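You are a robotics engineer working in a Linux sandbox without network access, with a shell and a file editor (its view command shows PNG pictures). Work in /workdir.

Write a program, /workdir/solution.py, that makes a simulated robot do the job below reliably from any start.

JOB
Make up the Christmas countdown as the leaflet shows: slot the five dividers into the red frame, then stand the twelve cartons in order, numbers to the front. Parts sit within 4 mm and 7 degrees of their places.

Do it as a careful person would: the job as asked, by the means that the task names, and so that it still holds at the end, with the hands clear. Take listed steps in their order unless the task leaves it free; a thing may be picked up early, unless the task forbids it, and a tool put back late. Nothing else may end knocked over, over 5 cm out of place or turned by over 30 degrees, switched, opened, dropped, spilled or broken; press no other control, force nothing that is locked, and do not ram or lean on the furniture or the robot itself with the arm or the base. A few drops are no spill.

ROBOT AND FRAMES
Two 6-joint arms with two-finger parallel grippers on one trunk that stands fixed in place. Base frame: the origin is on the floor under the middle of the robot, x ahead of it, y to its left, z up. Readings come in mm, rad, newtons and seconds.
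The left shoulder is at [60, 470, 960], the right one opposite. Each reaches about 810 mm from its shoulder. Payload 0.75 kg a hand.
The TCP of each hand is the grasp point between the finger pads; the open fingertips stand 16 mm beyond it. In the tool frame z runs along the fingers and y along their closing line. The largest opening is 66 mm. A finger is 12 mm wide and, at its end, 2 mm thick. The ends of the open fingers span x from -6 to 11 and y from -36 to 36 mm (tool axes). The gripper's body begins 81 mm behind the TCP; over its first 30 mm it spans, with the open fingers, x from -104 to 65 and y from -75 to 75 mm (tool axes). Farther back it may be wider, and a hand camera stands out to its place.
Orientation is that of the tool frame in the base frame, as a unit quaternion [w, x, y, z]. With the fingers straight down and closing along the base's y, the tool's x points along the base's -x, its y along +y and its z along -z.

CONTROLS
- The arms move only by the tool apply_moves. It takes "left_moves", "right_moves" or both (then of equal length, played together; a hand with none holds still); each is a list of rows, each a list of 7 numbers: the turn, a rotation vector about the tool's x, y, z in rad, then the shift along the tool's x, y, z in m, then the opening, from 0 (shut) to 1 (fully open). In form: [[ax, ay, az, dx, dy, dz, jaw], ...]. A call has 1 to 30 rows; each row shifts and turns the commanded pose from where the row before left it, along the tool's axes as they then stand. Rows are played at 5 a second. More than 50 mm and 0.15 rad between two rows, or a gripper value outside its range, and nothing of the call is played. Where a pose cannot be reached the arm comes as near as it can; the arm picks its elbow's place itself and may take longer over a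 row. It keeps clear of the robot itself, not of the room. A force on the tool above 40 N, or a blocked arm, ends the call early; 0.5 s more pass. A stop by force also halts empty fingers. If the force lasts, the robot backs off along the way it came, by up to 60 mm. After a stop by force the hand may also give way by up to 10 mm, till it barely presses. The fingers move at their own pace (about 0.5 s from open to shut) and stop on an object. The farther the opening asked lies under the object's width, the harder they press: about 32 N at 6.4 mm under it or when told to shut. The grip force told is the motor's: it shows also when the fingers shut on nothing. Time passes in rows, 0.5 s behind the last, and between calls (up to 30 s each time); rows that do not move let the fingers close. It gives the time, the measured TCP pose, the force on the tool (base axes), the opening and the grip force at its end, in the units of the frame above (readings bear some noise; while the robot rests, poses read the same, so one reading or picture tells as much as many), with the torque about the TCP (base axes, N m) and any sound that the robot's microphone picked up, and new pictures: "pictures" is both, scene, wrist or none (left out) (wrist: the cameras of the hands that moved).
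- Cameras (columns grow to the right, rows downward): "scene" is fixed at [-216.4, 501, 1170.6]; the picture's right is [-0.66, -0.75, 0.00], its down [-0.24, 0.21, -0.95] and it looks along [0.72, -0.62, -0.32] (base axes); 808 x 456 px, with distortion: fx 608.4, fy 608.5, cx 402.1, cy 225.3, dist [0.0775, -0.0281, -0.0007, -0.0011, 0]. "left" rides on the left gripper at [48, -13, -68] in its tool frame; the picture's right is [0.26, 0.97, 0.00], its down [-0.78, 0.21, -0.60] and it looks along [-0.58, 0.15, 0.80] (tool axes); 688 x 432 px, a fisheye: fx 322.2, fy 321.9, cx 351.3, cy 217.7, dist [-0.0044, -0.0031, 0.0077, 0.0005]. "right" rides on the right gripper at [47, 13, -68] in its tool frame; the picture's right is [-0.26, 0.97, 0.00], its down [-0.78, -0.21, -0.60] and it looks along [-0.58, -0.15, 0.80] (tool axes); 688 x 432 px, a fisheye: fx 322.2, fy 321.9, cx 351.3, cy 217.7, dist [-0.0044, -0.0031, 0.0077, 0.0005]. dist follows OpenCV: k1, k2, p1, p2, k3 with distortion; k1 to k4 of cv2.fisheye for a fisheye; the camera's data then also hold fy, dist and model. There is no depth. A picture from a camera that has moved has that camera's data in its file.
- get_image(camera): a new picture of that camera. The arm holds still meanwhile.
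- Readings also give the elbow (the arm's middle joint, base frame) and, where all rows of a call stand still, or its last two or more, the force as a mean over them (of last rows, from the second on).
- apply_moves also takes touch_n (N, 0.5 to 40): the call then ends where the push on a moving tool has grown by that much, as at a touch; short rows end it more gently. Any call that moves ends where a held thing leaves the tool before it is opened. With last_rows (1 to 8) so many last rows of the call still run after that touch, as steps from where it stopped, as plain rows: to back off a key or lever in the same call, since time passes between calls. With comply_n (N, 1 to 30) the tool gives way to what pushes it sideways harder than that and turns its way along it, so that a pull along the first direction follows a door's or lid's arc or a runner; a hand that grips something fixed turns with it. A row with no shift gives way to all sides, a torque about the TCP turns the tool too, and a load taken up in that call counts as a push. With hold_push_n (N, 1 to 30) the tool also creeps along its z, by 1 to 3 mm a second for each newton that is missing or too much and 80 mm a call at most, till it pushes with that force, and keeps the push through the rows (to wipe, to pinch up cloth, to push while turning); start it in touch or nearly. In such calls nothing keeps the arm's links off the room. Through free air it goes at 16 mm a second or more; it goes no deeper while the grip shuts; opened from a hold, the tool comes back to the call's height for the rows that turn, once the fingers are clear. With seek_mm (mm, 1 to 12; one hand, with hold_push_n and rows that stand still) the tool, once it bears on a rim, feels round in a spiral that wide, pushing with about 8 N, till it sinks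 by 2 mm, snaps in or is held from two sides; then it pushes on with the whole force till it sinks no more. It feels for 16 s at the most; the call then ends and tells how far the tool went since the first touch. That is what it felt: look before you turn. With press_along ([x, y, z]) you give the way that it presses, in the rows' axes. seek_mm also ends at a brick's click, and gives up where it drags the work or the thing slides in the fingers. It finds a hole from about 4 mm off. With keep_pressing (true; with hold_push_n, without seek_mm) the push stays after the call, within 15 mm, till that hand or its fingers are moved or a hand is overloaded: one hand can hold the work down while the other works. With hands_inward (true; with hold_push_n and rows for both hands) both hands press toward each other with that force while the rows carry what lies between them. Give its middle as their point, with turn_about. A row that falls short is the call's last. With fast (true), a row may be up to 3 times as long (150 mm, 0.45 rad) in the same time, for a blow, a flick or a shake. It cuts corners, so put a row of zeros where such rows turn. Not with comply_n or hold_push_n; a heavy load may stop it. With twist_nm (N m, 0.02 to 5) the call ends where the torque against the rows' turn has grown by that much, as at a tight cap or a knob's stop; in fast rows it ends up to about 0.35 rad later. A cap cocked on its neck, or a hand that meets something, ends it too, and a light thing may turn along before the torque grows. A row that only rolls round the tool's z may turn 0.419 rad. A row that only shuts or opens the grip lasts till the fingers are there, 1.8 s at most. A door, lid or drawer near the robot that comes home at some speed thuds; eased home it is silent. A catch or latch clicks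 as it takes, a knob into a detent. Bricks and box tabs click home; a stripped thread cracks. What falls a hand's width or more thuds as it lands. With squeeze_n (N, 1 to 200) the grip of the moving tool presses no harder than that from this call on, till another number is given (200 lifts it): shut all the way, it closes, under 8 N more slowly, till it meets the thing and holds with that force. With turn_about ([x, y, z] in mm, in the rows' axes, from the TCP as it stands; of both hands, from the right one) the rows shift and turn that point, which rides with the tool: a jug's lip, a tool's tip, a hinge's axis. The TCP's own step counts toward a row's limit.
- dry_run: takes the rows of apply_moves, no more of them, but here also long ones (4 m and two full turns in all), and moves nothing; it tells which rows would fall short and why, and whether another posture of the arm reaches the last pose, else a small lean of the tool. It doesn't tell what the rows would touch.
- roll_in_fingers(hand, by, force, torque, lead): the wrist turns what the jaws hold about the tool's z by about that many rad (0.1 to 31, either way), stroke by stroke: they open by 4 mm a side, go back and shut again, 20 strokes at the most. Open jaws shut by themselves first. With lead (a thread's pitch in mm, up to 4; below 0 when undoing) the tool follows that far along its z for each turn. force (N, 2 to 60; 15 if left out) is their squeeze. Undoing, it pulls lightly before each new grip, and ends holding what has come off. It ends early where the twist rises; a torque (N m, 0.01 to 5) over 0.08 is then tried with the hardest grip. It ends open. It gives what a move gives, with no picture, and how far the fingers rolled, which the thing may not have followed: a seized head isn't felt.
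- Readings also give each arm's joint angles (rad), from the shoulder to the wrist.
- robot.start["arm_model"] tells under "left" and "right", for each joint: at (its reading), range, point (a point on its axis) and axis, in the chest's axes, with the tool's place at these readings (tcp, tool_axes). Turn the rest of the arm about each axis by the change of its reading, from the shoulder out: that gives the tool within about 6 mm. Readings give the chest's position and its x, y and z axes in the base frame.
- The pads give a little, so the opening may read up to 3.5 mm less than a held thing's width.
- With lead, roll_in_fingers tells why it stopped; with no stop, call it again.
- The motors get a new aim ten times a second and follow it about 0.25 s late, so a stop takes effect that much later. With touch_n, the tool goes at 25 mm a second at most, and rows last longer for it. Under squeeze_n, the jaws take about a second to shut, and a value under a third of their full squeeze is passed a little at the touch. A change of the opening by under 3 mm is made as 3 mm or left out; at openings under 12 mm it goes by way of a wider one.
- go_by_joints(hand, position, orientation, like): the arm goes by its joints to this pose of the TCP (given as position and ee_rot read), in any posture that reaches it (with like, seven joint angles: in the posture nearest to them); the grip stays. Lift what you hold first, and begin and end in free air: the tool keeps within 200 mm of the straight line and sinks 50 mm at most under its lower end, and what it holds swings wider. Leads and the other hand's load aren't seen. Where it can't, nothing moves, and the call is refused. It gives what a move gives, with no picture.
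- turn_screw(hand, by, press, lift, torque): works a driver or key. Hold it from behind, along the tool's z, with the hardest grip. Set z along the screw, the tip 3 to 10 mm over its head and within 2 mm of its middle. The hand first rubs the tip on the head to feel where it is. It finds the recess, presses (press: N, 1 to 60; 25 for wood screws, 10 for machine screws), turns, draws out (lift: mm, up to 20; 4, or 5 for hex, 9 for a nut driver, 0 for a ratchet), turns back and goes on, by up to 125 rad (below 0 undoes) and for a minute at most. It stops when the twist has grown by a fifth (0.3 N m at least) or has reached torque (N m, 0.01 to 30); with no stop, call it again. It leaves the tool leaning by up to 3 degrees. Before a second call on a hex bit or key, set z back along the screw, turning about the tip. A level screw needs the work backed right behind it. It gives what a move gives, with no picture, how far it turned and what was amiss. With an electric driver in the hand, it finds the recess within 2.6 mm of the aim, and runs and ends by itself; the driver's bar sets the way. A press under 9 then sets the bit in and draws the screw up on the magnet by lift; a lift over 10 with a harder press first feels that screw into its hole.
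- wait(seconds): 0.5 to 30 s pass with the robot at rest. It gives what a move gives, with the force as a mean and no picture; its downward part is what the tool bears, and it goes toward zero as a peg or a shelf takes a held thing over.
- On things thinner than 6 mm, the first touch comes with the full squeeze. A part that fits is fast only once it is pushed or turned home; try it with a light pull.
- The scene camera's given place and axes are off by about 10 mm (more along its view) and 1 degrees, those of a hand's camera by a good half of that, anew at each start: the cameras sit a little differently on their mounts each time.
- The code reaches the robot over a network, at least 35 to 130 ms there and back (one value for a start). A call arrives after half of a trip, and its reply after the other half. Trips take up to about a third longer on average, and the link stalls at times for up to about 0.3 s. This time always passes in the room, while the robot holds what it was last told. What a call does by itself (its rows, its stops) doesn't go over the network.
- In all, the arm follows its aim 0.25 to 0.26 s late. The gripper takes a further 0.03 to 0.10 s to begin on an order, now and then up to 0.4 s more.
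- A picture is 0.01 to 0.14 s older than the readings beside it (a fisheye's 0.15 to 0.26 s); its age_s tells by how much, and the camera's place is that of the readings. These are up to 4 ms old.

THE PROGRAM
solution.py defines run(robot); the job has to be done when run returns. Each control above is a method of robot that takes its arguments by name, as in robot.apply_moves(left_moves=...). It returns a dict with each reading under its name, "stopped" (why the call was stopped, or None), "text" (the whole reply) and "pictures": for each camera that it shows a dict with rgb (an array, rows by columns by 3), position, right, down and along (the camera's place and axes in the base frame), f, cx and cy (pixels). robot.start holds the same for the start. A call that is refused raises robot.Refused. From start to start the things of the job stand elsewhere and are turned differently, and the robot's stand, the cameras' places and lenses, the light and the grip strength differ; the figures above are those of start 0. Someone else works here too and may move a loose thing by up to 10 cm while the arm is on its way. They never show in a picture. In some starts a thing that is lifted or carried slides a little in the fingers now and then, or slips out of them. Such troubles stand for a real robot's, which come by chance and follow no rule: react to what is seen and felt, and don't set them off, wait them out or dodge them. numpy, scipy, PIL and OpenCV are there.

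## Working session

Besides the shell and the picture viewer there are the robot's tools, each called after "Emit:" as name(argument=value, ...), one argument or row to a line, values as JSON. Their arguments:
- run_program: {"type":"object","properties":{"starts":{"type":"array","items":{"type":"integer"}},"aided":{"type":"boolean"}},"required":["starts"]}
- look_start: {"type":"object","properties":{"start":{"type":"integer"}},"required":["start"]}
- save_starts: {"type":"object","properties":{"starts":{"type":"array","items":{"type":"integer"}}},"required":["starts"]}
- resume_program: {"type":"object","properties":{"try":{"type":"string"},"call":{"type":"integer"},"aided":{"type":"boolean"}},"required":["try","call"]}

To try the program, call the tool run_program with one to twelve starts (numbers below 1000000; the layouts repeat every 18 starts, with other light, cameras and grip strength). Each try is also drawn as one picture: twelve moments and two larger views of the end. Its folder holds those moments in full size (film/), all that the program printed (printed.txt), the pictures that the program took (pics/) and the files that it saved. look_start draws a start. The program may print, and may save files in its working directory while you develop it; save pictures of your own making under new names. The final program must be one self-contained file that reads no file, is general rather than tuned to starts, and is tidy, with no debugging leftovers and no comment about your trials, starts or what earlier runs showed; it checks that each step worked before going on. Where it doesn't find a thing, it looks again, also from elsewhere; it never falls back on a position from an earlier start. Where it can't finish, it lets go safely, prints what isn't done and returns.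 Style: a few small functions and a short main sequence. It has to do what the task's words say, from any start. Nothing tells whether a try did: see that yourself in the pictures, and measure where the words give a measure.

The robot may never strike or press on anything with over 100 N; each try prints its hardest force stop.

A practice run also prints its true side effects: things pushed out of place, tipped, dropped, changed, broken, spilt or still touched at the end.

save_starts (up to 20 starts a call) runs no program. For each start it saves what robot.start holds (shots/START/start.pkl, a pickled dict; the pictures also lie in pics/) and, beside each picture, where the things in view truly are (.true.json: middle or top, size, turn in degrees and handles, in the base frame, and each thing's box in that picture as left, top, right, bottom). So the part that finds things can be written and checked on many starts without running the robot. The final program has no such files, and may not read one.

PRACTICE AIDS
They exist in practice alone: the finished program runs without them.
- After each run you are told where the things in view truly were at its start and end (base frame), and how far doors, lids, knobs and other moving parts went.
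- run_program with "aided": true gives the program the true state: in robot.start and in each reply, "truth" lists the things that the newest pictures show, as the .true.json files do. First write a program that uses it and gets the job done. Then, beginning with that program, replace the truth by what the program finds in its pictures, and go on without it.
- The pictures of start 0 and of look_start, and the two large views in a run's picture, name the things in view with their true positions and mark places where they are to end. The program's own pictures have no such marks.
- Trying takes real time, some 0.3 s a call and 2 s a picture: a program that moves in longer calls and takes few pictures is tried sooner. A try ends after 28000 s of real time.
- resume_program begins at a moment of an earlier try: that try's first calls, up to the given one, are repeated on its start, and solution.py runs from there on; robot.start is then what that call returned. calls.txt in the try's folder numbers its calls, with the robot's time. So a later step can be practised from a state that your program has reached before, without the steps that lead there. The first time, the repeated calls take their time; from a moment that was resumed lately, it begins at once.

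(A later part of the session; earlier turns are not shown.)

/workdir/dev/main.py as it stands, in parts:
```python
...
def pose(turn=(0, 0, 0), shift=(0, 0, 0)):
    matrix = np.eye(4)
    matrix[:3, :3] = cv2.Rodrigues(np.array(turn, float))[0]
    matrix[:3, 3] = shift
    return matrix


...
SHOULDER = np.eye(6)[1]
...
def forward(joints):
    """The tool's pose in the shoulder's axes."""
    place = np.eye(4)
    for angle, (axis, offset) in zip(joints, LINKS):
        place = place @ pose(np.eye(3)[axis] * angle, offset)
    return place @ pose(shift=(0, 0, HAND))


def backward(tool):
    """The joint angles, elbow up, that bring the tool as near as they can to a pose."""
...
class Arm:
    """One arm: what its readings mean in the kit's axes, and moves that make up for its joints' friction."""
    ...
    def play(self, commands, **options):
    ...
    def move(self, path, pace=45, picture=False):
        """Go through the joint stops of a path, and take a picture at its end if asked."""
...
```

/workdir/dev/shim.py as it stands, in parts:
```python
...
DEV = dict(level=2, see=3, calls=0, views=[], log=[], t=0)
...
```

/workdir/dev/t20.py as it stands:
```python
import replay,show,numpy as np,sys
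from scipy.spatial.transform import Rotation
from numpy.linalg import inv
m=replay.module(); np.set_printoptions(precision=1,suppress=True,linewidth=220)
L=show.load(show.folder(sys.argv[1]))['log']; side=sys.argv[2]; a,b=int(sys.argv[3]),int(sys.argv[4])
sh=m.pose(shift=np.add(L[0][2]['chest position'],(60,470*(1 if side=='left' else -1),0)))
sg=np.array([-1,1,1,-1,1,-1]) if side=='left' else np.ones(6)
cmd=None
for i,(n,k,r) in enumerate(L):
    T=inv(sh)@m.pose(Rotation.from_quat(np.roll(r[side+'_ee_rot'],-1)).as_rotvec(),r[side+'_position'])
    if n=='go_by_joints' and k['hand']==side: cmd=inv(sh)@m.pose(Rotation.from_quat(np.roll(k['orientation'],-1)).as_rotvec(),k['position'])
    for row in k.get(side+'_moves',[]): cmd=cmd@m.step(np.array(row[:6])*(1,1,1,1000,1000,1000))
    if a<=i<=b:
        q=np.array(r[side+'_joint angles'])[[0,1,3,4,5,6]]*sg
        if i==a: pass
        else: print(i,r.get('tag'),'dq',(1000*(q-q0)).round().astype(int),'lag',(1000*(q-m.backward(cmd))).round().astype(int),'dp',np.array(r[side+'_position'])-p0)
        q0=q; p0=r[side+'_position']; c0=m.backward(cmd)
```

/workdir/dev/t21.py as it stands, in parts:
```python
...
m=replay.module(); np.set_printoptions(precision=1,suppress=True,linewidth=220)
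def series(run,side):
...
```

View /workdir/runs/009_start9/film.png

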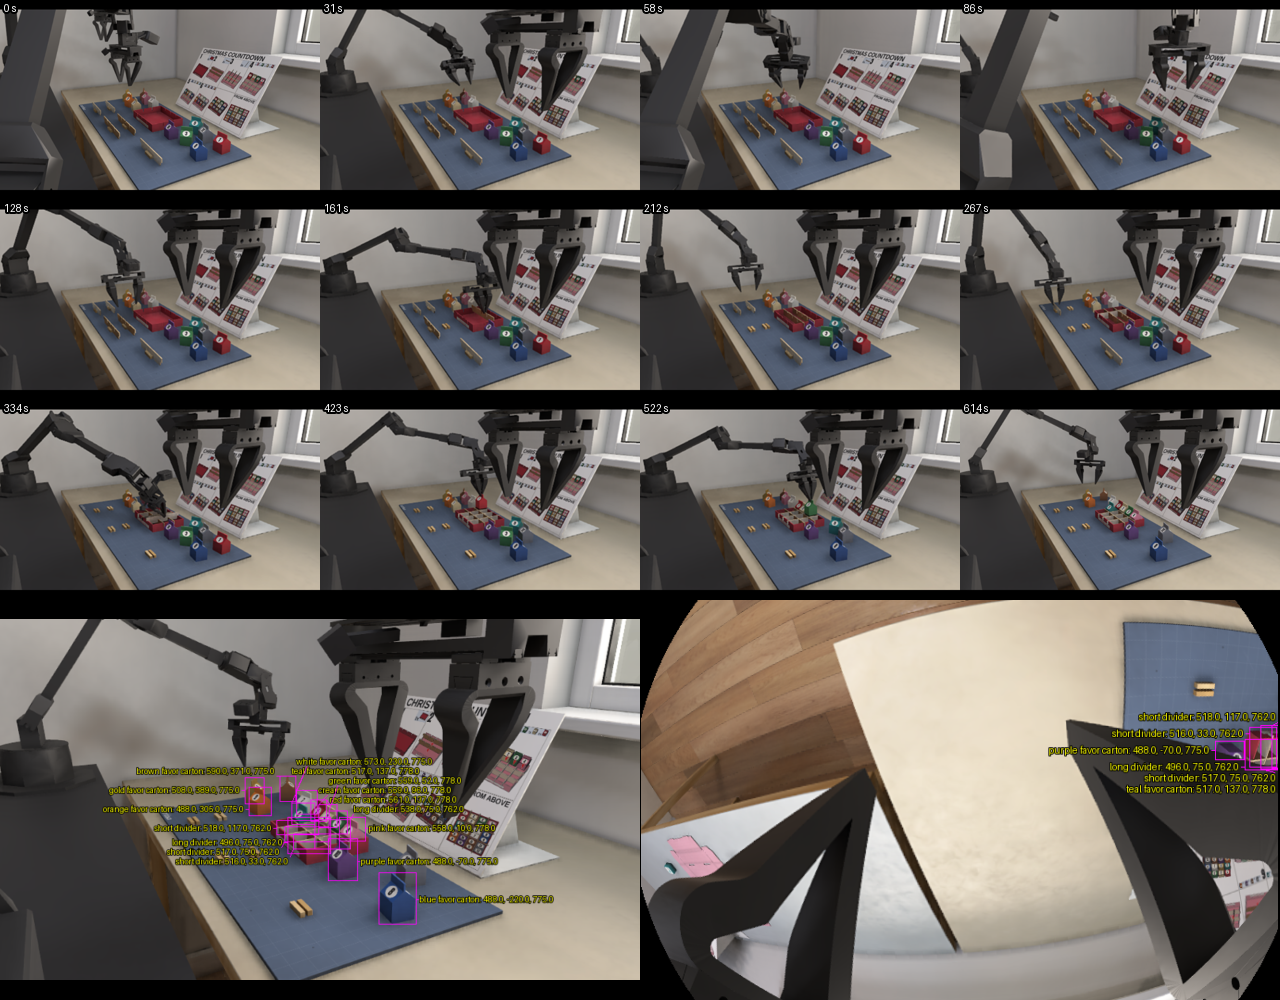

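```bash
cd /workdir/dev; python t20.py 12 left 2 190 | cut -c1-130
```

```text
3 back dq [-11 -40 128 -16 -61  37] lag [  4  49 -12  10  10  -4] dp [-12.9  -0.2 -16.4]
4 load dq [  2   9 -65   2  28 -14] lag [-2  8 21  1 -5  5] dp [ 6.6 -3.6 17. ]
5 x dq [ 0  3 -7  1  3 -2] lag [-2  9 16  1 -3  4] dp [ 0.4 -0.2  0.4]
6 x dq [ 0  0 -2  0  0  0] lag [-2  8 17  1 -4  5] dp [0.1 0.  0.1]
7 x dq [0 0 0 0 2 0] lag [-3  7 19  1 -3  5] dp [-0.1  0.2  0.2]
8 x dq [ 0  2 -3  0  1 -2] lag [-3  8 19  0 -3  4] dp [ 0.1 -0.1  0. ]
9 x dq [ 2  2 -2  0  2  0] lag [-1  8 19  0 -2  4] dp [ 0.5  0.6 -0.1]
10 x dq [ 0  0 -2  0  0  0] lag [-1  7 20  0 -3  5] dp [0.1 0.  0. ]
11 x dq [0 0 0 0 0 0] lag [-1  6 22  0 -4  6] dp [0.1 0.  0. ]
12 x dq [  0   9 -15   2   7  -5] lag [-1 14 10  1  2  1] dp [ 1.1 -0.7  0.2]
13 x dq [ 0  0 -2  0  0  0] lag [-2 12 10  1  1  2] dp [ 0.   0.  -0.1]
14 x dq [ 0  1 -4  2  2  0] lag [-2 12  9  3  2  2] dp [ 0.4 -0.1  0.5]
15 x dq [ 0  0 -1  0  0  0] lag [-2 11 10  3  0  3] dp [0.1 0.  0.1]
16 x dq [0 0 0 0 0 0] lag [-2  9 13  2 -1  4] dp [ 0.1  0.  -0.1]
17 x dq [0 0 0 0 0 0] lag [-2  8 15  2 -2  4] dp [0.1 0.  0. ]
18 x dq [ 0  0 -2  0  0  0] lag [-2  7 16  2 -3  5] dp [0.1 0.  0. ]
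19 x dq [ 0  6 -9  2  5 -5] lag [-3 11  9  3  1  1] dp [ 0.3 -0.2  0.3]
20 x dq [ 0  0 -1  0  0  0] lag [-3 10 11  3  0  1] dp [0.1 0.3 0.2]
21 x dq [ 0  3 -6  0  2  0] lag [-3 12  8  3  1  2] dp [ 0.4 -0.5 -0.8]
22 x dq [0 2 0 0 0 0] lag [-3 12 10  3  0  2] dp [0.1 0.  0. ]
23 x dq [ 0  0 -1  0  0  0] lag [-3 11 12  2 -2  3] dp [0.1 0.  0.1]
24 x dq [ 1  3 -6  0  3  0] lag [-2 13  8  2  0  4] dp [ 0.8  0.7 -0.8]
25 x dq [ 0  2 -1  0  0  0] lag [-2 13 10  2 -1  4] dp [0.1 0.  0. ]
26 x dq [0 0 0 0 0 0] lag [-3 12 13  2 -2  5] dp [0.1 0.  0.1]
27 x dq [ 0  4 -7  0  4 -4] lag [-3 14  9  1  1  2] dp [ 0.2 -0.1  0. ]
28 x dq [ 0  0 -2  1  2  0] lag [-3 13  9  2  2  2] dp [0.1 0.  0. ]
29 back dq [-12  48 -98  18  31 -45] lag [ 3  8 15  2  0  4] dp [ 1.7 -9.5  0.3]
30 load dq [  9   0  52  -7 -17  24] lag [ -1  49 -14   9   9  -8] dp [ -1.7   7.2 -17.8]
31 y dq [ 0 -7 16 -2 -6  7] lag [-2 43  1  7  3 -1] dp [-0.8  0.8 -0.6]
32 y dq [ 0  0  2 -2  0  0] lag [-2 44  1  5  4 -2] dp [0.  0.  0.2]
33 y dq [ 0 -1  0  0  0  0] lag [-2 44  0  6  4 -3] dp [0.  0.  0.2]
34 y dq [0 0 0 0 0 0] lag [-3 44 -2  6  5 -4] dp [ 0.  -0.2  0.6]
35 y dq [ 0  0  0  0 -1  0] lag [-3 45 -3  6  4 -4] dp [0.  0.  0.2]
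36 y dq [ 0 -2  2  0  0  0] lag [-3 44 -3  6  5 -5] dp [0.  0.  0.3]
37 y dq [0 0 0 0 0 0] lag [-4 45 -5  7  5 -6] dp [0.1 0.3 0.1]
38 y dq [ 2 -2  0  0  0  0] lag [-2 44 -6  7  5 -6] dp [0.2 0.2 0.3]
39 y dq [ 0  0 10 -1 -4  6] lag [-2 44  2  6  2 -1] dp [-0.4  0.7 -2. ]
40 y dq [ 0 -2  0  0  0  0] lag [-2 43  1  7  2 -2] dp [0.1 0.  0.4]
41 y dq [ 0  0 -2  0  0  0] lag [-3 44 -3  7  3 -3] dp [-0.1  0.4  0.1]
42 y dq [0 0 2 0 0 0] lag [-3 45 -2  7  3 -3] dp [0.1 0.  0.3]
43 y dq [ 1 -3  7  0  0  3] lag [-2 43  3  7  4 -1] dp [-0.4  0.8 -0.1]
44 y dq [ 0 -2  0  0 -2  0] lag [-3 41  2  8  2 -2] dp [0.1 0.1 0.2]
45 y dq [ 0  0  0 -2  0  2] lag [-3 42  0  6  3 -1] dp [0.3 0.3 0.3]
46 y dq [0 0 0 0 0 0] lag [-3 43 -1  6  3 -1] dp [0.  0.  0.4]
47 y dq [0 0 2 0 0 0] lag [-4 44 -1  7  3 -2] dp [0.  0.  0.2]
48 y dq [ 0 -2  0  0  0  0] lag [-4 42 -2  7  4 -3] dp [0.  0.1 0.2]
49 y dq [ 2 -1  7  0 -1  3] lag [-2 42  3  7  3  0] dp [-0.4  0.6 -1.5]
50 y dq [ 0  0  0 -2  0  0] lag [-2 43  2  5  4 -1] dp [0.3 0.4 0.3]
51 y dq [0 0 2 0 0 0] lag [-3 44  2  6  4 -2] dp [0.  0.  0.2]
52 y dq [ 2 -2  0  0  0  2] lag [-1 42  1  6  5 -1] dp [0.4 0.5 0.1]
53 y dq [0 0 0 0 0 0] lag [-1 43 -1  6  5 -1] dp [0.3 0.4 0.2]
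54 y dq [0 0 0 0 0 0] lag [-2 44 -2  7  5 -2] dp [0.  0.  0.3]
55 back dq [  2  -4 -13   2  21 -16] lag [ 0 43 19 -1 -4  5] dp [-1.3  0.9  5. ]
56 load dq [  0   0   0   0 -11   9] lag [ 0 41 -7  6  8 -3] dp [ 2.1 -0.7  1. ]
57 z dq [0 0 0 0 0 0] lag [ 0 41 -8  6  8 -4] dp [0.  0.1 0.2]
58 z dq [0 0 0 0 0 0] lag [ 0 41 -8  7  9 -4] dp [0.  0.  0.2]
59 z dq [ 0 -1  0  0  0  0] lag [ 0 40 -9  7  9 -5] dp [ 0.1 -0.3  0.3]
60 z dq [ 0  1  4  0 -5  4] lag [ 0 41 -5  7  5 -1] dp [ 0.1  0.1 -1.5]
61 z dq [ 0 -1  2  0  0  0] lag [ 0 40 -4  7  5 -1] dp [-0.1  0.   0.1]
62 z dq [0 0 0 0 0 0] lag [ 0 40 -4  7  6 -2] dp [0.  0.  0.1]
63 z dq [ 0  0  1  0 -4  0] lag [ 0 39 -4  7  2 -2] dp [ 0.3  0.  -0.6]
64 z dq [0 0 2 0 0 0] lag [ 0 39 -2  7  3 -2] dp [0.  0.  0.1]
65 z dq [ 0 -2  0  0  0  1] lag [ 0 37 -3  8  3 -2] dp [-0.1  0.1  0.1]
66 z dq [ 0  0  0 -2  0  0] lag [ 0 37 -3  6  4 -2] dp [0.  0.  0.1]
67 z dq [0 0 2 0 0 0] lag [ 0 37 -2  6  4 -3] dp [0.  0.  0.2]
68 z dq [0 0 0 0 0 0] lag [ 0 37 -2  6  5 -3] dp [0.  0.  0.1]
69 z dq [ 0  0  0  0 -1  0] lag [ 0 37 -3  6  4 -3] dp [ 0.1 -0.1  0.1]
70 z dq [ 0 -2  0  0  0  0] lag [ 0 35 -3  6  5 -4] dp [0.  0.  0.1]
71 z dq [0 0 0 0 0 0] lag [ 0 35 -4  7  5 -4] dp [-0.1  0.   0.1]
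72 z dq [0 0 0 0 0 2] lag [ 0 35 -4  7  6 -2] dp [0.4 0.4 0.2]
73 z dq [0 0 2 0 0 0] lag [ 0 35 -3  7  6 -3] dp [0.  0.  0.1]
74 z dq [ 0  0  0  0 -2  0] lag [ 0 35 -4  7  5 -3] dp [ 0.1 -0.1  0.1]
75 z dq [0 0 0 0 0 0] lag [ 0 35 -4  7  5 -4] dp [0. 0. 0.]
76 z dq [0 0 0 0 0 0] lag [ 0 34 -5  7  6 -4] dp [0.  0.  0.1]
77 z dq [ 0 -1  0  0 -2  2] lag [ 0 33 -5  7  4 -2] dp [0.1 0.  0.1]
78 z dq [0 0 0 0 0 0] lag [ 0 33 -6  8  5 -3] dp [0. 0. 0.]
79 z dq [0 0 1 0 0 0] lag [ 0 33 -5  8  5 -3] dp [0.  0.  0.1]
80 z dq [0 0 0 0 0 0] lag [ 0 33 -6  8  6 -3] dp [0. 0. 0.]
81 back dq [ 10 -13  81 -77 -59  66] lag [-3 46 -1 13 -1 -6] dp [ -1.9  -1.  -10.6]
82 load dq [ -7  -1 -37  49  33 -45] lag [ 0 26 18  0 -6  1] dp [0.4 0.9 8.5]
83 rx dq [ 0  0 -2  0  0  0] lag [ 0 26 17 -1 -7  2] dp [ 0.2 -0.1  0.5]
84 rx dq [ 0 -2 -3  0  0  0] lag [ 0 24 15 -3 -8  3] dp [ 0.3 -0.3  1.1]
85 rx dq [  0   0 -16   5  10  -7] lag [ 1 23  1  1  1 -3] dp [ 0.8 -0.3  5.5]
86 rx dq [ 0  0 -7  4  4 -2] lag [ 1 23 -5  4  4 -4] dp [ 0.9 -0.1  2.4]
87 rx dq [ 0  0 -2  0  0  0] lag [ 1 22 -5  2  3 -3] dp [0.1 0.  0. ]
88 rx dq [0 0 0 0 0 0] lag [ 1 22 -4  1  2 -1] dp [ 0.  -0.1  0. ]
89 rx dq [0 0 0 0 0 0] lag [ 1 21 -3  0  1  0] dp [0.1 0.  0. ]
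90 rx dq [  0   3 -10   5   9  -7] lag [  2  24 -11   3   9  -6] dp [0.1 0.5 0.2]
91 rx dq [0 0 0 2 0 0] lag [  2  23 -10   4   9  -5] dp [ 0.  -0.1  0. ]
92 rx dq [ 0  2 -2  0  0  0] lag [  2  25 -11   3   8  -4] dp [0.  0.  0.1]
93 rx dq [0 0 0 0 1 0] lag [ 2 24 -9  1  8 -3] dp [0. 0. 0.]
94 rx dq [  0   4 -10   5   9  -7] lag [  3  28 -18   5  16  -9] dp [0.2 0.5 0.3]
95 rx dq [ 0  1  0  0 -7  0] lag [  3  28 -16   4   8  -8] dp [ 0.9 -0.5 -0.2]
96 rx dq [0 0 0 0 0 0] lag [  3  28 -15   2   7  -6] dp [-0.1  0.  -0.3]
97 rx dq [-2  0  1  0  0  0] lag [  1  27 -13   1   6  -5] dp [-0.2 -0.1 -0.3]
98 rx dq [0 0 0 0 0 0] lag [  2  27 -11   0   5  -4] dp [-0.1  0.  -0.2]
99 rx dq [0 0 0 0 0 0] lag [  2  26 -10  -2   4  -3] dp [ 0.   0.  -0.3]
100 rx dq [0 0 0 0 0 0] lag [ 2 26 -8 -3  3 -2] dp [ 0.   0.2 -0.1]
101 rx dq [ 0 -1  2 14  5 -7] lag [ 2 24 -5 10  7 -8] dp [-0.8  1.6 -1.7]
102 rx dq [ 0  0 -9  2  6 -3] lag [  2  24 -12  10  12 -10] dp [ 0.7 -0.5  3. ]
103 rx dq [0 0 0 0 0 0] lag [  3  23 -11   9  11  -9] dp [ 0.  -0.1  0.1]
104 rx dq [-1  1 -1  0  0  0] lag [  2  23 -10   8  10  -8] dp [ 0.1 -0.1  0. ]
105 rx dq [0 0 0 0 0 0] lag [ 2 23 -9  6  9 -6] dp [ 0.   0.  -0.1]
106 rx dq [  0   7 -13   2   3  -4] lag [  2  29 -21   7  11  -9] dp [ 0.8 -0.4 -0.9]
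107 rx dq [ 0  0 -1  0  0 -2] lag [  3  29 -20   6  10 -10] dp [-0.5 -0.8  0.2]
108 rx dq [0 2 0 0 0 0] lag [  3  30 -19   4   9  -9] dp [ 0.1 -0.1  0. ]
109 rx dq [ 0  0  1  0 -2  0] lag [  3  30 -16   3   6  -8] dp [ 0.   0.2 -1.6]
110 rx dq [-2  0  0  0  0  0] lag [  1  29 -15   2   5  -7] dp [-0.1  0.  -0.2]
111 rx dq [  0   5 -14   5  16  -1] lag [  2  34 -27   5  20  -7] dp [-1.   0.2  1.3]
112 rx dq [ 0  0  0  0  2 -2] lag [  2  33 -26   4  21  -8] dp [-0.2  0.1  0. ]
113 rx dq [ 0  0 -1  0  0  0] lag [  2  32 -25   3  19  -7] dp [ 0.1 -0.1  0.1]
114 rx dq [0 0 0 0 2 0] lag [  2  32 -24   1  20  -5] dp [0.  0.  0.1]
115 rx dq [0 0 0 0 0 0] lag [  3  31 -22   0  19  -4] dp [ 0.1 -0.1  0. ]
116 rx dq [ 0  0 -2  0  0  0] lag [  3  31 -22  -1  18  -3] dp [0.  0.  0.1]
117 back dq [  -9  -42  134   10 -112   57] lag [ 2 47 -6  6  5 -5] dp [ -1.3   1.5 -16.7]
118 load dq [   0   25 -103    2   87  -50] lag [ -4  30 -24  10  19 -12] dp [-0.4 -4.  17.3]
119 ry dq [ 0  0 -1  0  0  0] lag [ -4  29 -23  10  17 -11] dp [0.1 0.  0.1]
120 ry dq [0 2 0 0 0 0] lag [ -5  30 -21  10  16 -10] dp [0.1 0.  0.1]
121 ry dq [ 0  0 -2  0  0  0] lag [ -5  29 -20  10  14  -9] dp [ 0.1  0.  -0.1]
122 ry dq [0 0 0 0 0 0] lag [ -5  28 -18  10  12  -8] dp [ 0.   0.  -0.1]
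123 ry dq [0 0 0 0 0 0] lag [ -5  27 -16  10  11  -7] dp [ 0.   0.1 -0.1]
124 ry dq [ 2  0  0  0  0 -4] lag [ -3  26 -14  10   9 -10] dp [ 0.1  0.1 -0.1]
125 ry dq [0 0 0 0 0 0] lag [ -3  25 -12  10   7  -9] dp [ 0.   0.1 -0.1]
126 ry dq [0 1 0 0 0 0] lag [ -3  24 -10  10   5  -8] dp [0.1 0.  0. ]
127 ry dq [0 0 0 0 0 0] lag [-3 23 -8 11  4 -7] dp [ 0.   0.2 -0.1]
128 ry dq [  2   9 -19   0  14  -3] lag [ -2  31 -24  11  16  -8] dp [ 0.6  0.8 -0.7]
129 ry dq [0 2 0 0 2 0] lag [ -2  32 -22  11  16  -7] dp [0.1 0.  0.1]
130 ry dq [ 0  0 -2  0  0  0] lag [ -2  31 -22  11  15  -6] dp [0.1 0.  0.1]
131 ry dq [0 0 0 0 0 0] lag [ -2  30 -20  11  13  -5] dp [0.  0.  0.1]
132 ry dq [ 0  0 -2  0  0  0] lag [ -2  29 -20  11  11  -4] dp [ 0.1 -0.1  0. ]
133 ry dq [ 0  0  0  0  0 -5] lag [ -2  28 -17  11   9  -8] dp [0.1 0.  0. ]
134 ry dq [0 1 0 0 0 0] lag [ -2  28 -15  11   8  -7] dp [ 0.   0.  -0.1]
135 ry dq [  0   4 -12  -2  12  -2] lag [ -3  31 -25   9  18  -8] dp [-0.7 -0.2  0.6]
136 ry dq [ 0  2 -2  0  0  0] lag [ -3  31 -25   9  16  -7] dp [0.1 0.  0. ]
137 ry dq [0 0 0 0 0 0] lag [ -3  30 -22   9  14  -6] dp [0.1 0.  0.1]
138 ry dq [ 0  0 -2  0  2 -5] lag [ -3  29 -22   9  15 -10] dp [0.1 0.  0. ]
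139 ry dq [0 0 0 0 0 0] lag [ -3  28 -20   9  13  -9] dp [ 0.   0.  -0.1]
140 ry dq [0 1 0 0 0 0] lag [ -3  28 -17   9  11  -8] dp [ 0.   0.  -0.1]
141 ry dq [0 0 0 0 0 0] lag [ -3  27 -15   9   9  -7] dp [ 0.   0.  -0.1]
142 ry dq [0 0 0 0 0 0] lag [ -3  25 -13   9   7  -6] dp [ 0.   0.  -0.1]
143 ry dq [  1   6 -10   0   9  -2] lag [ -3  30 -20   9  15  -6] dp [-0.5 -0.1 -0.2]
144 ry dq [  0   7 -16   0   7 -12] lag [ -3  36 -34  10  20 -17] dp [ 0.7 -0.3  0.1]
145 ry dq [0 0 0 0 0 0] lag [ -3  35 -32  10  18 -16] dp [ 0.   0.  -0.1]
146 ry dq [0 0 2 0 0 0] lag [ -3  34 -27  10  16 -15] dp [0.  0.1 0. ]
147 ry dq [ 0  0 -2  0  0  0] lag [ -3  32 -27  10  14 -14] dp [0. 0. 0.]
148 ry dq [0 0 0 0 0 0] lag [ -3  31 -24  10  13 -13] dp [-0.2  0.   0. ]
149 ry dq [  0   8 -17   0  15  -4] lag [ -3  38 -39  10  26 -16] dp [-0.6 -0.2  0.7]
150 ry dq [0 0 0 0 0 0] lag [ -3  37 -36  10  24 -15] dp [0.1 0.  0.1]
151 ry dq [ 0  0 -2  0  0 -2] lag [ -4  35 -36  10  22 -16] dp [ 0.4  0.3 -0.1]
152 ry dq [2 2 0 0 0 0] lag [ -2  36 -33  10  20 -14] dp [ 0.   0.1 -0.1]
153 back dq [   7   84 -162   -7  108    7] lag [ -2  50 -57  10  34 -27] dp [-0.5  0.9 -1.9]
154 load dq [ -3 -30 104   9 -71 -10] lag [  1  76 -63  14  36 -24] dp [  0.7   1.6 -15.6]
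155 rz dq [ 0  0  2  0 -2  0] lag [  1  77 -63  14  36 -24] dp [-0.1  0.   0.2]
156 rz dq [ 0 -1  0  0  0  0] lag [  1  77 -65  14  37 -23] dp [0.  0.  0.2]
157 rz dq [0 0 0 0 0 0] lag [  1  78 -67  14  38 -23] dp [-0.1  0.   0.2]
158 rz dq [ 0 -4 -2  2  2 -5] lag [  1  75 -71  16  42 -27] dp [ 0.4 -0.1  2.4]
159 rz dq [0 0 0 0 0 0] lag [  1  76 -73  16  43 -27] dp [ 0.1 -0.1  0.5]
160 rz dq [ 0  2 -1  0  0 -2] lag [  1  79 -76  15  45 -29] dp [ 0.3 -0.2 -0.5]
161 rz dq [0 0 0 0 0 0] lag [  1  80 -77  15  46 -28] dp [-0.1  0.   0.1]
162 rz dq [ 0 -2  1  0 -2  0] lag [  1  79 -78  15  46 -28] dp [0.  0.  0.1]
163 rz dq [0 0 0 0 0 0] lag [  2  80 -80  15  47 -27] dp [0.  0.  0.2]
164 rz dq [0 0 0 0 0 0] lag [  2  80 -82  15  48 -27] dp [-0.1  0.   0.1]
165 rz dq [ -2  -7  25   2 -16  -2] lag [  0  74 -59  17  34 -28] dp [-0.5  0.  -3.7]
166 rz dq [ 0 -3  3  0 -1  0] lag [  0  72 -58  16  34 -28] dp [-0.2  0.2  0.4]
167 rz dq [0 0 2 0 0 0] lag [  0  73 -58  16  35 -27] dp [0.1 0.2 0. ]
168 rz dq [ 0  0  0  0 -2  0] lag [  0  74 -60  16  35 -27] dp [0.  0.  0.3]
169 rz dq [ 0 -2  0  0  0  0] lag [  0  73 -61  16  36 -26] dp [-0.1  0.   0.2]
170 rz dq [0 0 2 0 0 0] lag [  0  74 -61  16  38 -26] dp [ 0.1 -0.2  0.3]
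171 rz dq [0 0 0 0 0 0] lag [  1  75 -63  16  39 -26] dp [0.  0.  0.3]
172 rz dq [ 0 -2  0  1  0  0] lag [  1  74 -65  17  40 -25] dp [ 0.  -0.1  0.2]
173 rz dq [0 0 0 0 0 0] lag [  1  75 -67  16  42 -25] dp [-0.1  0.1  0.3]
174 rz dq [0 0 2 0 0 0] lag [  1  76 -67  16  43 -24] dp [0.  0.  0.3]
175 rz dq [  0 -21  47  -7 -31  11] lag [  1  56 -21   9  13 -13] dp [-0.2  0.5 -2.1]
176 rz dq [ 0 -2  2  0 -2  0] lag [  1  55 -21   9  13 -12] dp [-0.1  0.   0.1]
177 rz dq [0 0 0 0 0 0] lag [  1  56 -23   9  14 -12] dp [0.  0.  0.3]
178 rz dq [ 0 -1 -9  6  9 -7] lag [  1  55 -34  15  24 -18] dp [ 0.3 -0.2  4. ]
179 rz dq [ 0  0 -2  0  0  0] lag [  2  56 -37  14  26 -18] dp [ 0.2 -0.1  0.5]
180 rz dq [0 0 0 0 0 0] lag [  2  57 -39  14  27 -17] dp [-0.1  0.2  0.1]
181 rz dq [0 0 0 0 0 0] lag [  2  58 -41  14  28 -16] dp [-0.1  0.   0.1]
182 rz dq [-2 -2  0  0  0  0] lag [  0  57 -42  14  30 -16] dp [0.  0.  0.2]
183 rz dq [0 0 2 0 0 0] lag [  0  58 -42  14  31 -15] dp [0.  0.  0.1]
184 rz dq [0 0 0 0 0 0] lag [  0  59 -44  14  32 -15] dp [0.  0.  0.1]
185 rz dq [0 0 0 0 0 0] lag [  0  60 -46  13  33 -14] dp [ 0.  -0.1  0.2]
186 rz dq [ -2  -4  22   1 -20  -2] lag [ -2  56 -25  14  15 -16] dp [-0.3 -0.2 -5.9]
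187 rz dq [0 0 0 0 0 0] lag [ -1  57 -27  14  16 -15] dp [-0.1  0.   0.2]
188 rz dq [ 0  0  2  0 -1  0] lag [ -1  58 -27  14  16 -15] dp [0.  0.  0.3]
189 zero dq [ 0 -1  0  0  0  0] lag [ -1  57 -27  14  16 -15] dp [-0.1  0.   0. ]
190 zero dq [0 0 0 0 0 0] lag [ -1  57 -27  14  16 -15] dp [-0.1  0.   0.2]
```

```bash
cd /workdir/dev; for f in t21.py t22.py t23.py t24.py; do echo "== $f"; cat $f | cut -c1-260; done
```

```text
== t21.py
import replay,show,numpy as np,sys
from scipy.spatial.transform import Rotation as Ro
from numpy.linalg import inv
m=replay.module(); np.set_printoptions(precision=1,suppress=True,linewidth=220)
def series(run,side):
    L=show.load(show.folder(run))['log']
    sh=m.pose(shift=np.add(L[0][2]['chest position'],(60,470*(1 if side=='left' else -1),0)))
    sg=np.array([-1,1,1,-1,1,-1]) if side=='left' else np.ones(6); out=[]
    for i,(n,k,r) in enumerate(L):
        if n=='go_by_joints' and k['hand']==side: cmd=m.pose(Ro.from_quat(np.roll(k['orientation'],-1)).as_rotvec(),k['position'])
        if side+'_moves' in k:
            if r['stopped'] or 'out of reach' in r['text']: break
            rows=[]
            for row in k[side+'_moves']: cmd=cmd@m.step(np.array(row[:6])*(1,1,1,1000,1000,1000)); rows.append(cmd)
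            out.append((rows,np.array(r[side+'_joint angles'])[[0,1,3,4,5,6]]*sg,r))
    return sh,out
def rq(x,s): return np.round(np.array(x)/s)*s if s else x
def quant(T,ps,kind,os):
    R=Ro.from_matrix(T[:3,:3])
    if kind=='quat': R=Ro.from_quat(rq(R.as_quat(),os))
    elif kind=='vec': R=Ro.from_rotvec(rq(R.as_rotvec(),os))
    elif kind=='mat': R=Ro.from_matrix(rq(R.as_matrix(),os))
    elif kind: R=Ro.from_euler(kind,rq(R.as_euler(kind),os))
    return m.pose(R.as_rotvec(),rq(T[:3,3],ps))
if __name__=='__main__':
  sh,S=series('11','left')
  H=np.array([1.5,13,7.3,3.5,3,3.5])/1000
  res=[]
  for ps in (0,.5,1,2):
    for kind,os in [('',0)]+[(k,o) for k in ('quat','vec','mat','xyz','ZYX','XYZ') for o in (.002,.005,.01,.02,np.radians(1),np.radians(.5))]:
        q=None;err=[]
        for rows,read,r in S:
            for T in rows:
                a=m.backward(inv(sh)@quant(T,ps,kind,os)); q=a if q is None else np.clip(q,a-H,a+H)
            err.append(read-q)
        sd=np.std(err[2:],axis=0)*1000; res.append((np.linalg.norm(sd),ps,kind,round(os,4),sd))
  for r in sorted(res,key=lambda r:r[0])[:8]+[r for r in res if r[2]=='']: print(*r)
== t22.py
from t21 import *
sh,S=series('11','left')
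L=show.load(show.folder('11'))['log']
print(L[1][1],L[1][2]['left_position'],L[1][2]['left_ee_rot'],L[1][2]['text'][:200])
H=np.array([1.5,13,7.3,3.5,3,3.5])/1000
P=np.array([rows[-1] for rows,_,_ in S]); Q=np.array([q for _,q,_ in S])
home=m.pose(Ro.from_quat(np.roll(L[1][1]['orientation'],-1)).as_rotvec(),L[1][1]['position'])
J=np.array([inv(m.slopes(lambda q:(lambda A,B:np.r_[Ro.from_matrix(B[:3,:3]@A[:3,:3].T).as_rotvec(),B[:3,3]-A[:3,3]])(T,sh@m.forward(q)),m.backward(inv(sh)@T))) for T in P]); A0=np.array([m.backward(inv(sh)@T) for T in P])
R0=Ro.from_matrix(P[:,:3,:3])
def score(off,ps,kind,os):
    T=home@m.step(off)@inv(home)@P; R=Ro.from_matrix(T[:,:3,:3])
    if kind=='quat': R=Ro.from_quat(rq(R.as_quat(),os))
    elif kind=='vec': R=Ro.from_rotvec(rq(R.as_rotvec(),os))
    elif kind=='mat': R=Ro.from_matrix(rq(R.as_matrix(),os))
    elif kind: R=Ro.from_euler(kind,rq(R.as_euler(kind),os))
    A=A0+np.einsum('nij,nj->ni',J,np.c_[(R*R0.inv()).as_rotvec(),rq(T[:,:3,3],ps)-P[:,:3,3]])
    q=A[0];err=[]
    for a,read in zip(A,Q): q=np.clip(q,a-H,a+H); err.append(read-q)
    return np.std(err[2:],axis=0)*1000
rng=np.random.default_rng(0)
for ps,kind,os in [(0,'',0),(1,'',0),(1,'quat',.01),(0,'quat',.01),(1,'quat',.005),(1,'vec',.01),(1,'mat',.01),(1,'xyz',.01),(1,'xyz',np.radians(1)),(1,'quat',.001)]:
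    best=min(((np.linalg.norm(score(o,ps,kind,os)),i,o) for i,o in enumerate(rng.normal(size=(1500,6))*[.003,.003,.003,1,1,1])))
    print(ps,kind,os,round(best[0],1),score(best[2],ps,kind,os),best[2]*[1e3,1e3,1e3,1,1,1])
== t23.py
from t21 import *
sh,S=series(sys.argv[1],'left'); np.set_printoptions(precision=2,suppress=True)
p0=None
for i,(rows,q,r) in enumerate(S):
    p=np.array(r['left_position']); T=rows[-1]
    if p0 is not None and (np.linalg.norm(p-p0)>.45 or abs(q-q0).max()>.0025):
        R=Ro.from_matrix(T[:3,:3]); print(i,r['tag'],(1000*(q-q0)).round().astype(int),p-p0,'|',T[:3,3],R.as_rotvec()*100,R.as_quat()*100)
    p0,q0=p,q
== t24.py
from t21 import *
np.set_printoptions(precision=2,suppress=True)
rows=[]
for run in ('11','12'):
    sh,S=series(run,'left')
    for (r0,q0,a),(r1,q1,b) in zip(S,S[1:]):
        if b['tag'] in('back','load') or b['tag'].startswith('big'): continue
        rows.append((r0[-1],r1[-1],abs(q1-q0)[1:].max()>.0045))
A=np.array([r[0] for r in rows]);B=np.array([r[1] for r in rows]);ev=np.array([r[2] for r in rows]); print(len(ev),ev.mean())
def feats(T):
    R=Ro.from_matrix(T[:,:3,:3]); F={}
    for k in range(3): F['p%d'%k]=T[:,k,3]/100; F['vec%d'%k]=R.as_rotvec()[:,k]
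    for k in range(4): F['quat%d'%k]=R.as_quat()[:,k]
    for k in range(9): F['mat%d'%k]=T[:,k//3,k%3]
    for s in('xyz','XYZ','zyz','zxy','yxz'):
        for k in range(3): F[s+str(k)]=R.as_euler(s)[:,k]
    return F
FA,FB=feats(A),feats(B); out=[]
for f in FA:
    for qn in (.002,.0025,.003,.004,.005,1/256,1/128,.01,.02,np.radians(1),np.radians(.5),np.radians(.25)):
        best=None
        for ph in np.linspace(0,1,40,endpoint=False):
            c=np.floor(FA[f]/qn+ph)!=np.floor(FB[f]/qn+ph); n=c.sum(); k=ev[c].sum()
            z=(k-n*ev.mean())/np.sqrt(max(n,1)*ev.mean()*(1-ev.mean()))
            if best is None or z>best[0]: best=(round(z,1),f,round(qn,4),round(ph,2),k,n)
        out.append(best)
for o in sorted(out,reverse=True)[:20]: print(*o)
```

```bash
cd /workdir/dev; cat > t25.py <<'EOF'
from t21 import *
sh,S=series(sys.argv[1],'left'); np.set_printoptions(precision=1,suppress=True)
for i,((r0,q0,a),(r1,q1,b)) in enumerate(zip(S,S[1:])):
    if b['tag'] in('back','load') or b['tag'].startswith('big'): continue
    if abs(q1-q0)[1:].max()>.0045:
        A,B=sh@m.forward(q0),sh@m.forward(q1)
        Ra,Rb=Ro.from_matrix(A[:3,:3]),Ro.from_matrix(B[:3,:3])
        C=Ro.from_matrix(r1[-1][:3,:3])
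        print(i+3,b['tag'],'base',1000*(Rb*Ra.inv()).as_rotvec(),'tool',1000*(Ra.inv()*Rb).as_rotvec(),'dvec',1000*(Rb.as_rotvec()-Ra.as_rotvec()),'dp',B[:3,3]-A[:3,3],'off',1000*(Rb*C.inv()).as_rotvec())
print(C.as_quat(),C.as_rotvec(),r1[-1].round(2))
EOF
python t25.py 12 | cut -c1-200
```

```text
5 x base [-0.2 -0.5 -0.2] tool [-0.3 -0.2  0.5] dvec [ 0.1 -0.6  0.3] dp [ 0.5 -0.3  0.4] off [12.9 17.4 -3.8]
12 x base [ 1.   2.1 -0.2] tool [ 1.9  0.9 -1.1] dvec [ 1.   1.7 -1.5] dp [ 0.7 -0.4 -0.9] off [13.1 20.1 -3.3]
19 x base [1.8 3.2 0.9] tool [ 2.1  1.7 -2.6] dvec [ 0.5  3.9 -1.6] dp [ 0.3 -0.1 -1.1] off [13.4 16.9 -3.7]
21 x base [-0.7 -1.1 -1.1] tool [-0.3 -0.8  1.5] dvec [ 0.5 -2.1  0.2] dp [ 0.4 -0.3  0.1] off [12.2 14.8 -4.8]
24 x base [-0.4 -0.4 -0.7] tool [ 0.1 -0.4  0.8] dvec [ 0.4 -1.  -0.1] dp [0.6 0.3 0.1] off [12.4 15.3 -5.5]
27 x base [-0.2  2.8  0.9] tool [ 1.7 -0.3 -2.5] dvec [-0.9  2.4 -2.8] dp [ 0.1 -0.3 -0.2] off [12.6 19.  -4.7]
31 y base [ 0.8  0.1 -2.1] tool [1.4 0.6 1.6] dvec [ 2.5 -1.3 -0.3] dp [-1.   0.5 -0.8] off [28.5 38.2 -2.9]
39 y base [ 2.8  2.6 -2.4] tool [3.8 2.5 0.5] dvec [ 4.4  1.2 -1.4] dp [-0.9  0.5 -3.4] off [28.7 40.1 -2.7]
43 y base [ 2.1  1.7 -1.4] tool [2.3 1.9 0.2] dvec [ 2.8  1.1 -0.6] dp [-0.5  1.  -0.6] off [29.8 40.  -4. ]
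49 y base [2.7 2.7 0.2] tool [ 2.2  2.6 -1.7] dvec [ 1.7  3.4 -0.6] dp [-0.1  1.6 -1.9] off [29.2 39.2 -4.1]
60 z base [ 0.8 -1.8 -0.4] tool [-1.1  0.8  1.4] dvec [ 0.8 -1.   2.3] dp [ 0.2  0.1 -1.9] off [24.6 32.2 -2.1]
85 rx base [-0.3 -4.6 -0.9] tool [-3.  -0.2  3.6] dvec [ 0.5 -3.9  4.1] dp [ 1.  -0.3  4.9] off [12.3 23.3  1.9]
86 rx base [ 1.4 -3.8 -1.1] tool [-2.1  1.4  3.4] dvec [ 1.9 -2.6  4.6] dp [0.6 0.1 2. ] off [12.7 19.4  0.9]
90 rx base [ 3.7  2.6 -0.1] tool [ 2.4  3.6 -1.3] dvec [2.8 3.7 0.2] dp [0.  0.3 0.7] off [11.5 20.2  0.8]
94 rx base [ 4.3  3.4 -0. ] tool [ 3.1  4.1 -1.8] dvec [ 3.1  4.6 -0.2] dp [-0.   0.4  0.1] off [14.  23.4  0.2]
95 rx base [-2.  -4.3  4. ] tool [-6.  -1.4 -0.5] dvec [-5.4 -0.6  4.4] dp [ 1.2 -0.3 -0.3] off [10.9 19.1  4.1]
101 rx base [14.1  2.3  1.7] tool [ 2.1 14.1 -1.8] dvec [ 8.1 11.   9.2] dp [-0.3  2.3 -1.8] off [19.5 22.3  4. ]
102 rx base [-0.5 -2.5 -1.1] tool [-1.4 -0.6  2.4] dvec [ 0.6 -2.9  1.8] dp [ 0.4 -0.2  2.8] off [17.9 19.7  3. ]
106 rx base [-0.3 -1.5  1.4] tool [-2.1 -0.1 -0.2] dvec [-1.6  0.   1.9] dp [ 1.1 -0.4 -0.2] off [13.7 18.2  3.4]
111 rx base [ 6.   2.3 -8.3] tool [7.4 5.  5.5] dvec [12.2 -2.2 -0.8] dp [-0.8  0.5  0.5] off [14.8 21.9 -4.1]
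128 ry base [ 0.3  3.6 -3.1] tool [ 4.8 -0.2  0.4] dvec [ 3.4 -0.3 -4.6] dp [0.6 0.5 0.3] off [18.  18.  -4.1]
133 ry base [-0.3  3.   4. ] tool [-0. -0. -5.] dvec [-3.9  5.1 -1.9] dp [0. 0. 0.] off [17.5 15.8 -1.3]
135 ry base [-1.1  4.2 -4.8] tool [ 6.1 -1.8  1.2] dvec [ 4.1 -2.1 -6.9] dp [-0.8 -0.5  1.3] off [16.9 18.8 -6.1]
138 ry base [-0.5  2.8  2.9] tool [ 0.4 -0.3 -4. ] dvec [-3.   4.  -2.2] dp [-0.1 -0.1  0.6] off [16.3 18.6 -3.3]
143 ry base [ 1.5  4.4 -2.3] tool [ 5.   1.  -0.8] dvec [ 3.4  1.7 -4.3] dp [-0.1  0.4 -0.8] off [18.3 18.9 -5.6]
144 ry base [-2.2  4.6  5.8] tool [-0.  -1.9 -7.5] dvec [-6.9  6.5 -4.3] dp [ 0.6 -0.7  0.9] off [16.  22.5  0. ]
149 ry base [ 1.4  5.7 -4.9] tool [7.6 0.7 0.6] dvec [ 6.   0.2 -6.6] dp [-0.8 -0.2  0.2] off [17.4 23.2 -5. ]
158 rz base [-0.4 -1.8  2.9] tool [-3.2 -0.1 -1.3] dvec [-3.2  1.2  2.6] dp [0.4 0.1 3. ] off [31.2 43.6 -0. ]
165 rz base [4.  4.1 8.2] tool [-1.2  4.3 -8.9] dvec [-5.2 11.9  1.7] dp [-0.8 -0.  -3.8] off [33.9 47.7  3.8]
175 rz base [-5.2 -3.6  8.1] tool [-8.  -4.6 -4.5] dvec [-11.7   1.5   2.5] dp [-0.4  0.2 -1. ] off [28.9 43.4  3.4]
178 rz base [ 3.6 -0.7  0.5] tool [-0.6  3.7  0.2] dvec [1.9 2.1 3.8] dp [0.2 0.6 2.9] off [31.7 41.3  2.1]
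186 rz base [ 1.8  1.4 10.2] tool [-4.8  2.5 -9. ] dvec [-8.9 10.7  3.6] dp [-0.1 -0.3 -4.5] off [32.2 41.2  2.4]
[ 0.7  0.6 -0.2  0.3] [ 1.9  1.7 -0.5] [[  0.1   1.    0.1 588.7]
 [  0.8  -0.   -0.6  65.3]
 [ -0.6   0.1  -0.8 903.9]
 [  0.    0.    0.    1. ]]
```

```bash
cd /workdir/dev; cat > x4.py <<'EOF'
def run(robot):
    arm = Arm(robot, "left")
    q = np.array([-.5, 1.0, .65, -.6, 1.15, 1.3])
    arm.move([q])
    def go(tag, d, n=1, dither=np.zeros(6)):
        T = forward(arm.command); cmds = [arm.command]
        for k in range(n):
            R = pose(np.array(d[:3]) / 1000); T = T.copy(); T[:3, :3] = R[:3, :3] @ T[:3, :3]; T[:3, 3] += d[3:]; cmds.append(backward(T))
        e = cmds[-1]
        arm.play(cmds + [e + dither, e, e + dither, e, e, e, e])
        DEV["log"][-1][2]["tag"] = tag
    for mode, dither in [("none", np.zeros(6)), ("sh", SHOULDER * -.003), ("roll", np.eye(6)[5] * .025)]:
        for name, d in [("ry", (0, 1, 0, 0, 0, 0)), ("rz", (0, 0, 1, 0, 0, 0)), ("x", (0, 0, 0, .2, 0, 0))]:
            d = np.array(d, float)
            go("back", -15 * d, 3, dither); go("load", 15 * d, 2, dither)
            for k in range(15): go(mode + " " + name, d, 1, dither)
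EOF
python build.py x4.py; cat build.py
```

```text
import sys,re
src=open('/workdir/dev/main.py').read()
if len(sys.argv)>1 and sys.argv[1]=='final':
    out=''.join(l for l in src.splitlines(True) if not l.rstrip().endswith('#dev'))
else:
    out=src+open('/workdir/dev/shim.py').read()
    if len(sys.argv)>1: out=out.replace('\n_run = run\n','\n'+open(sys.argv[1]).read()+'\n_run = run\n')
open('/workdir/solution.py','w').write(out)
compile(out,'solution.py','exec')
```

Emit:
run_program(
  starts=[9],
)

```text
start 9: the program ran to its end; ended at 348 s after 155 calls; force stops 0; side effects: none; picture: runs/014_start9/film.png
truly, at the start (base frame, mm): long divider middle [383.0, 80.0, 759.0], turned -90.0 degrees; long divider middle [328.0, 80.0, 759.0], turned -90.0 degrees; short divider middle [393.0, 305.0, 759.0], turned -90.0 degrees; short divider middle [333.0, 305.0, 759.0], turned -90.0 degrees; short divider middle [373.0, -145.0, 759.0], turned -90.0 degrees; red favor carton middle [573.0, -220.0, 775.0], turned -85.0 degrees; cream favor carton middle [488.0, 230.0, 775.0], turned -98.0 degrees; green favor carton middle [507.0, -133.0, 775.0], turned -43.0 degrees; pink favor carton middle [573.0, 305.0, 775.0], turned -94.0 degrees; teal favor carton middle [583.0, -80.0, 775.0], turned -63.0 degrees; gold favor carton middle [508.0, 389.0, 775.0], turned -132.0 degrees; white favor carton middle [573.0, 230.0, 775.0], turned -85.0 degrees; blue favor carton middle [488.0, -220.0, 775.0], turned -98.0 degrees; orange favor carton middle [488.0, 305.0, 775.0], turned -78.0 degrees; purple favor carton middle [488.0, -70.0, 775.0], turned -94.0 degrees; brown favor carton middle [590.0, 371.0, 775.0], turned 60.0 degrees
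truly, at the end (base frame, mm): long divider middle [383.0, 80.0, 759.0], turned -90.0 degrees; long divider middle [328.0, 80.0, 759.0], turned -90.0 degrees; short divider middle [393.0, 305.0, 759.0], turned -90.0 degrees; short divider middle [333.0, 305.0, 759.0], turned -90.0 degrees; short divider middle [373.0, -145.0, 759.0], turned -90.0 degrees; red favor carton middle [573.0, -220.0, 775.0], turned -85.0 degrees; cream favor carton middle [488.0, 230.0, 775.0], turned -98.0 degrees; green favor carton middle [507.0, -133.0, 775.0], turned -43.0 degrees; pink favor carton middle [573.0, 305.0, 775.0], turned -94.0 degrees; teal favor carton middle [583.0, -80.0, 775.0], turned -63.0 degrees; gold favor carton middle [508.0, 389.0, 775.0], turned -132.0 degrees; white favor carton middle [573.0, 230.0, 775.0], turned -85.0 degrees; blue favor carton middle [488.0, -220.0, 775.0], turned -98.0 degrees; orange favor carton middle [488.0, 305.0, 775.0], turned -78.0 degrees; purple favor carton middle [488.0, -70.0, 775.0], turned -94.0 degrees; brown favor carton middle [590.0, 371.0, 775.0], turned 60.0 degrees
real 171 cpu 1 calls 155 sim 347.6
```

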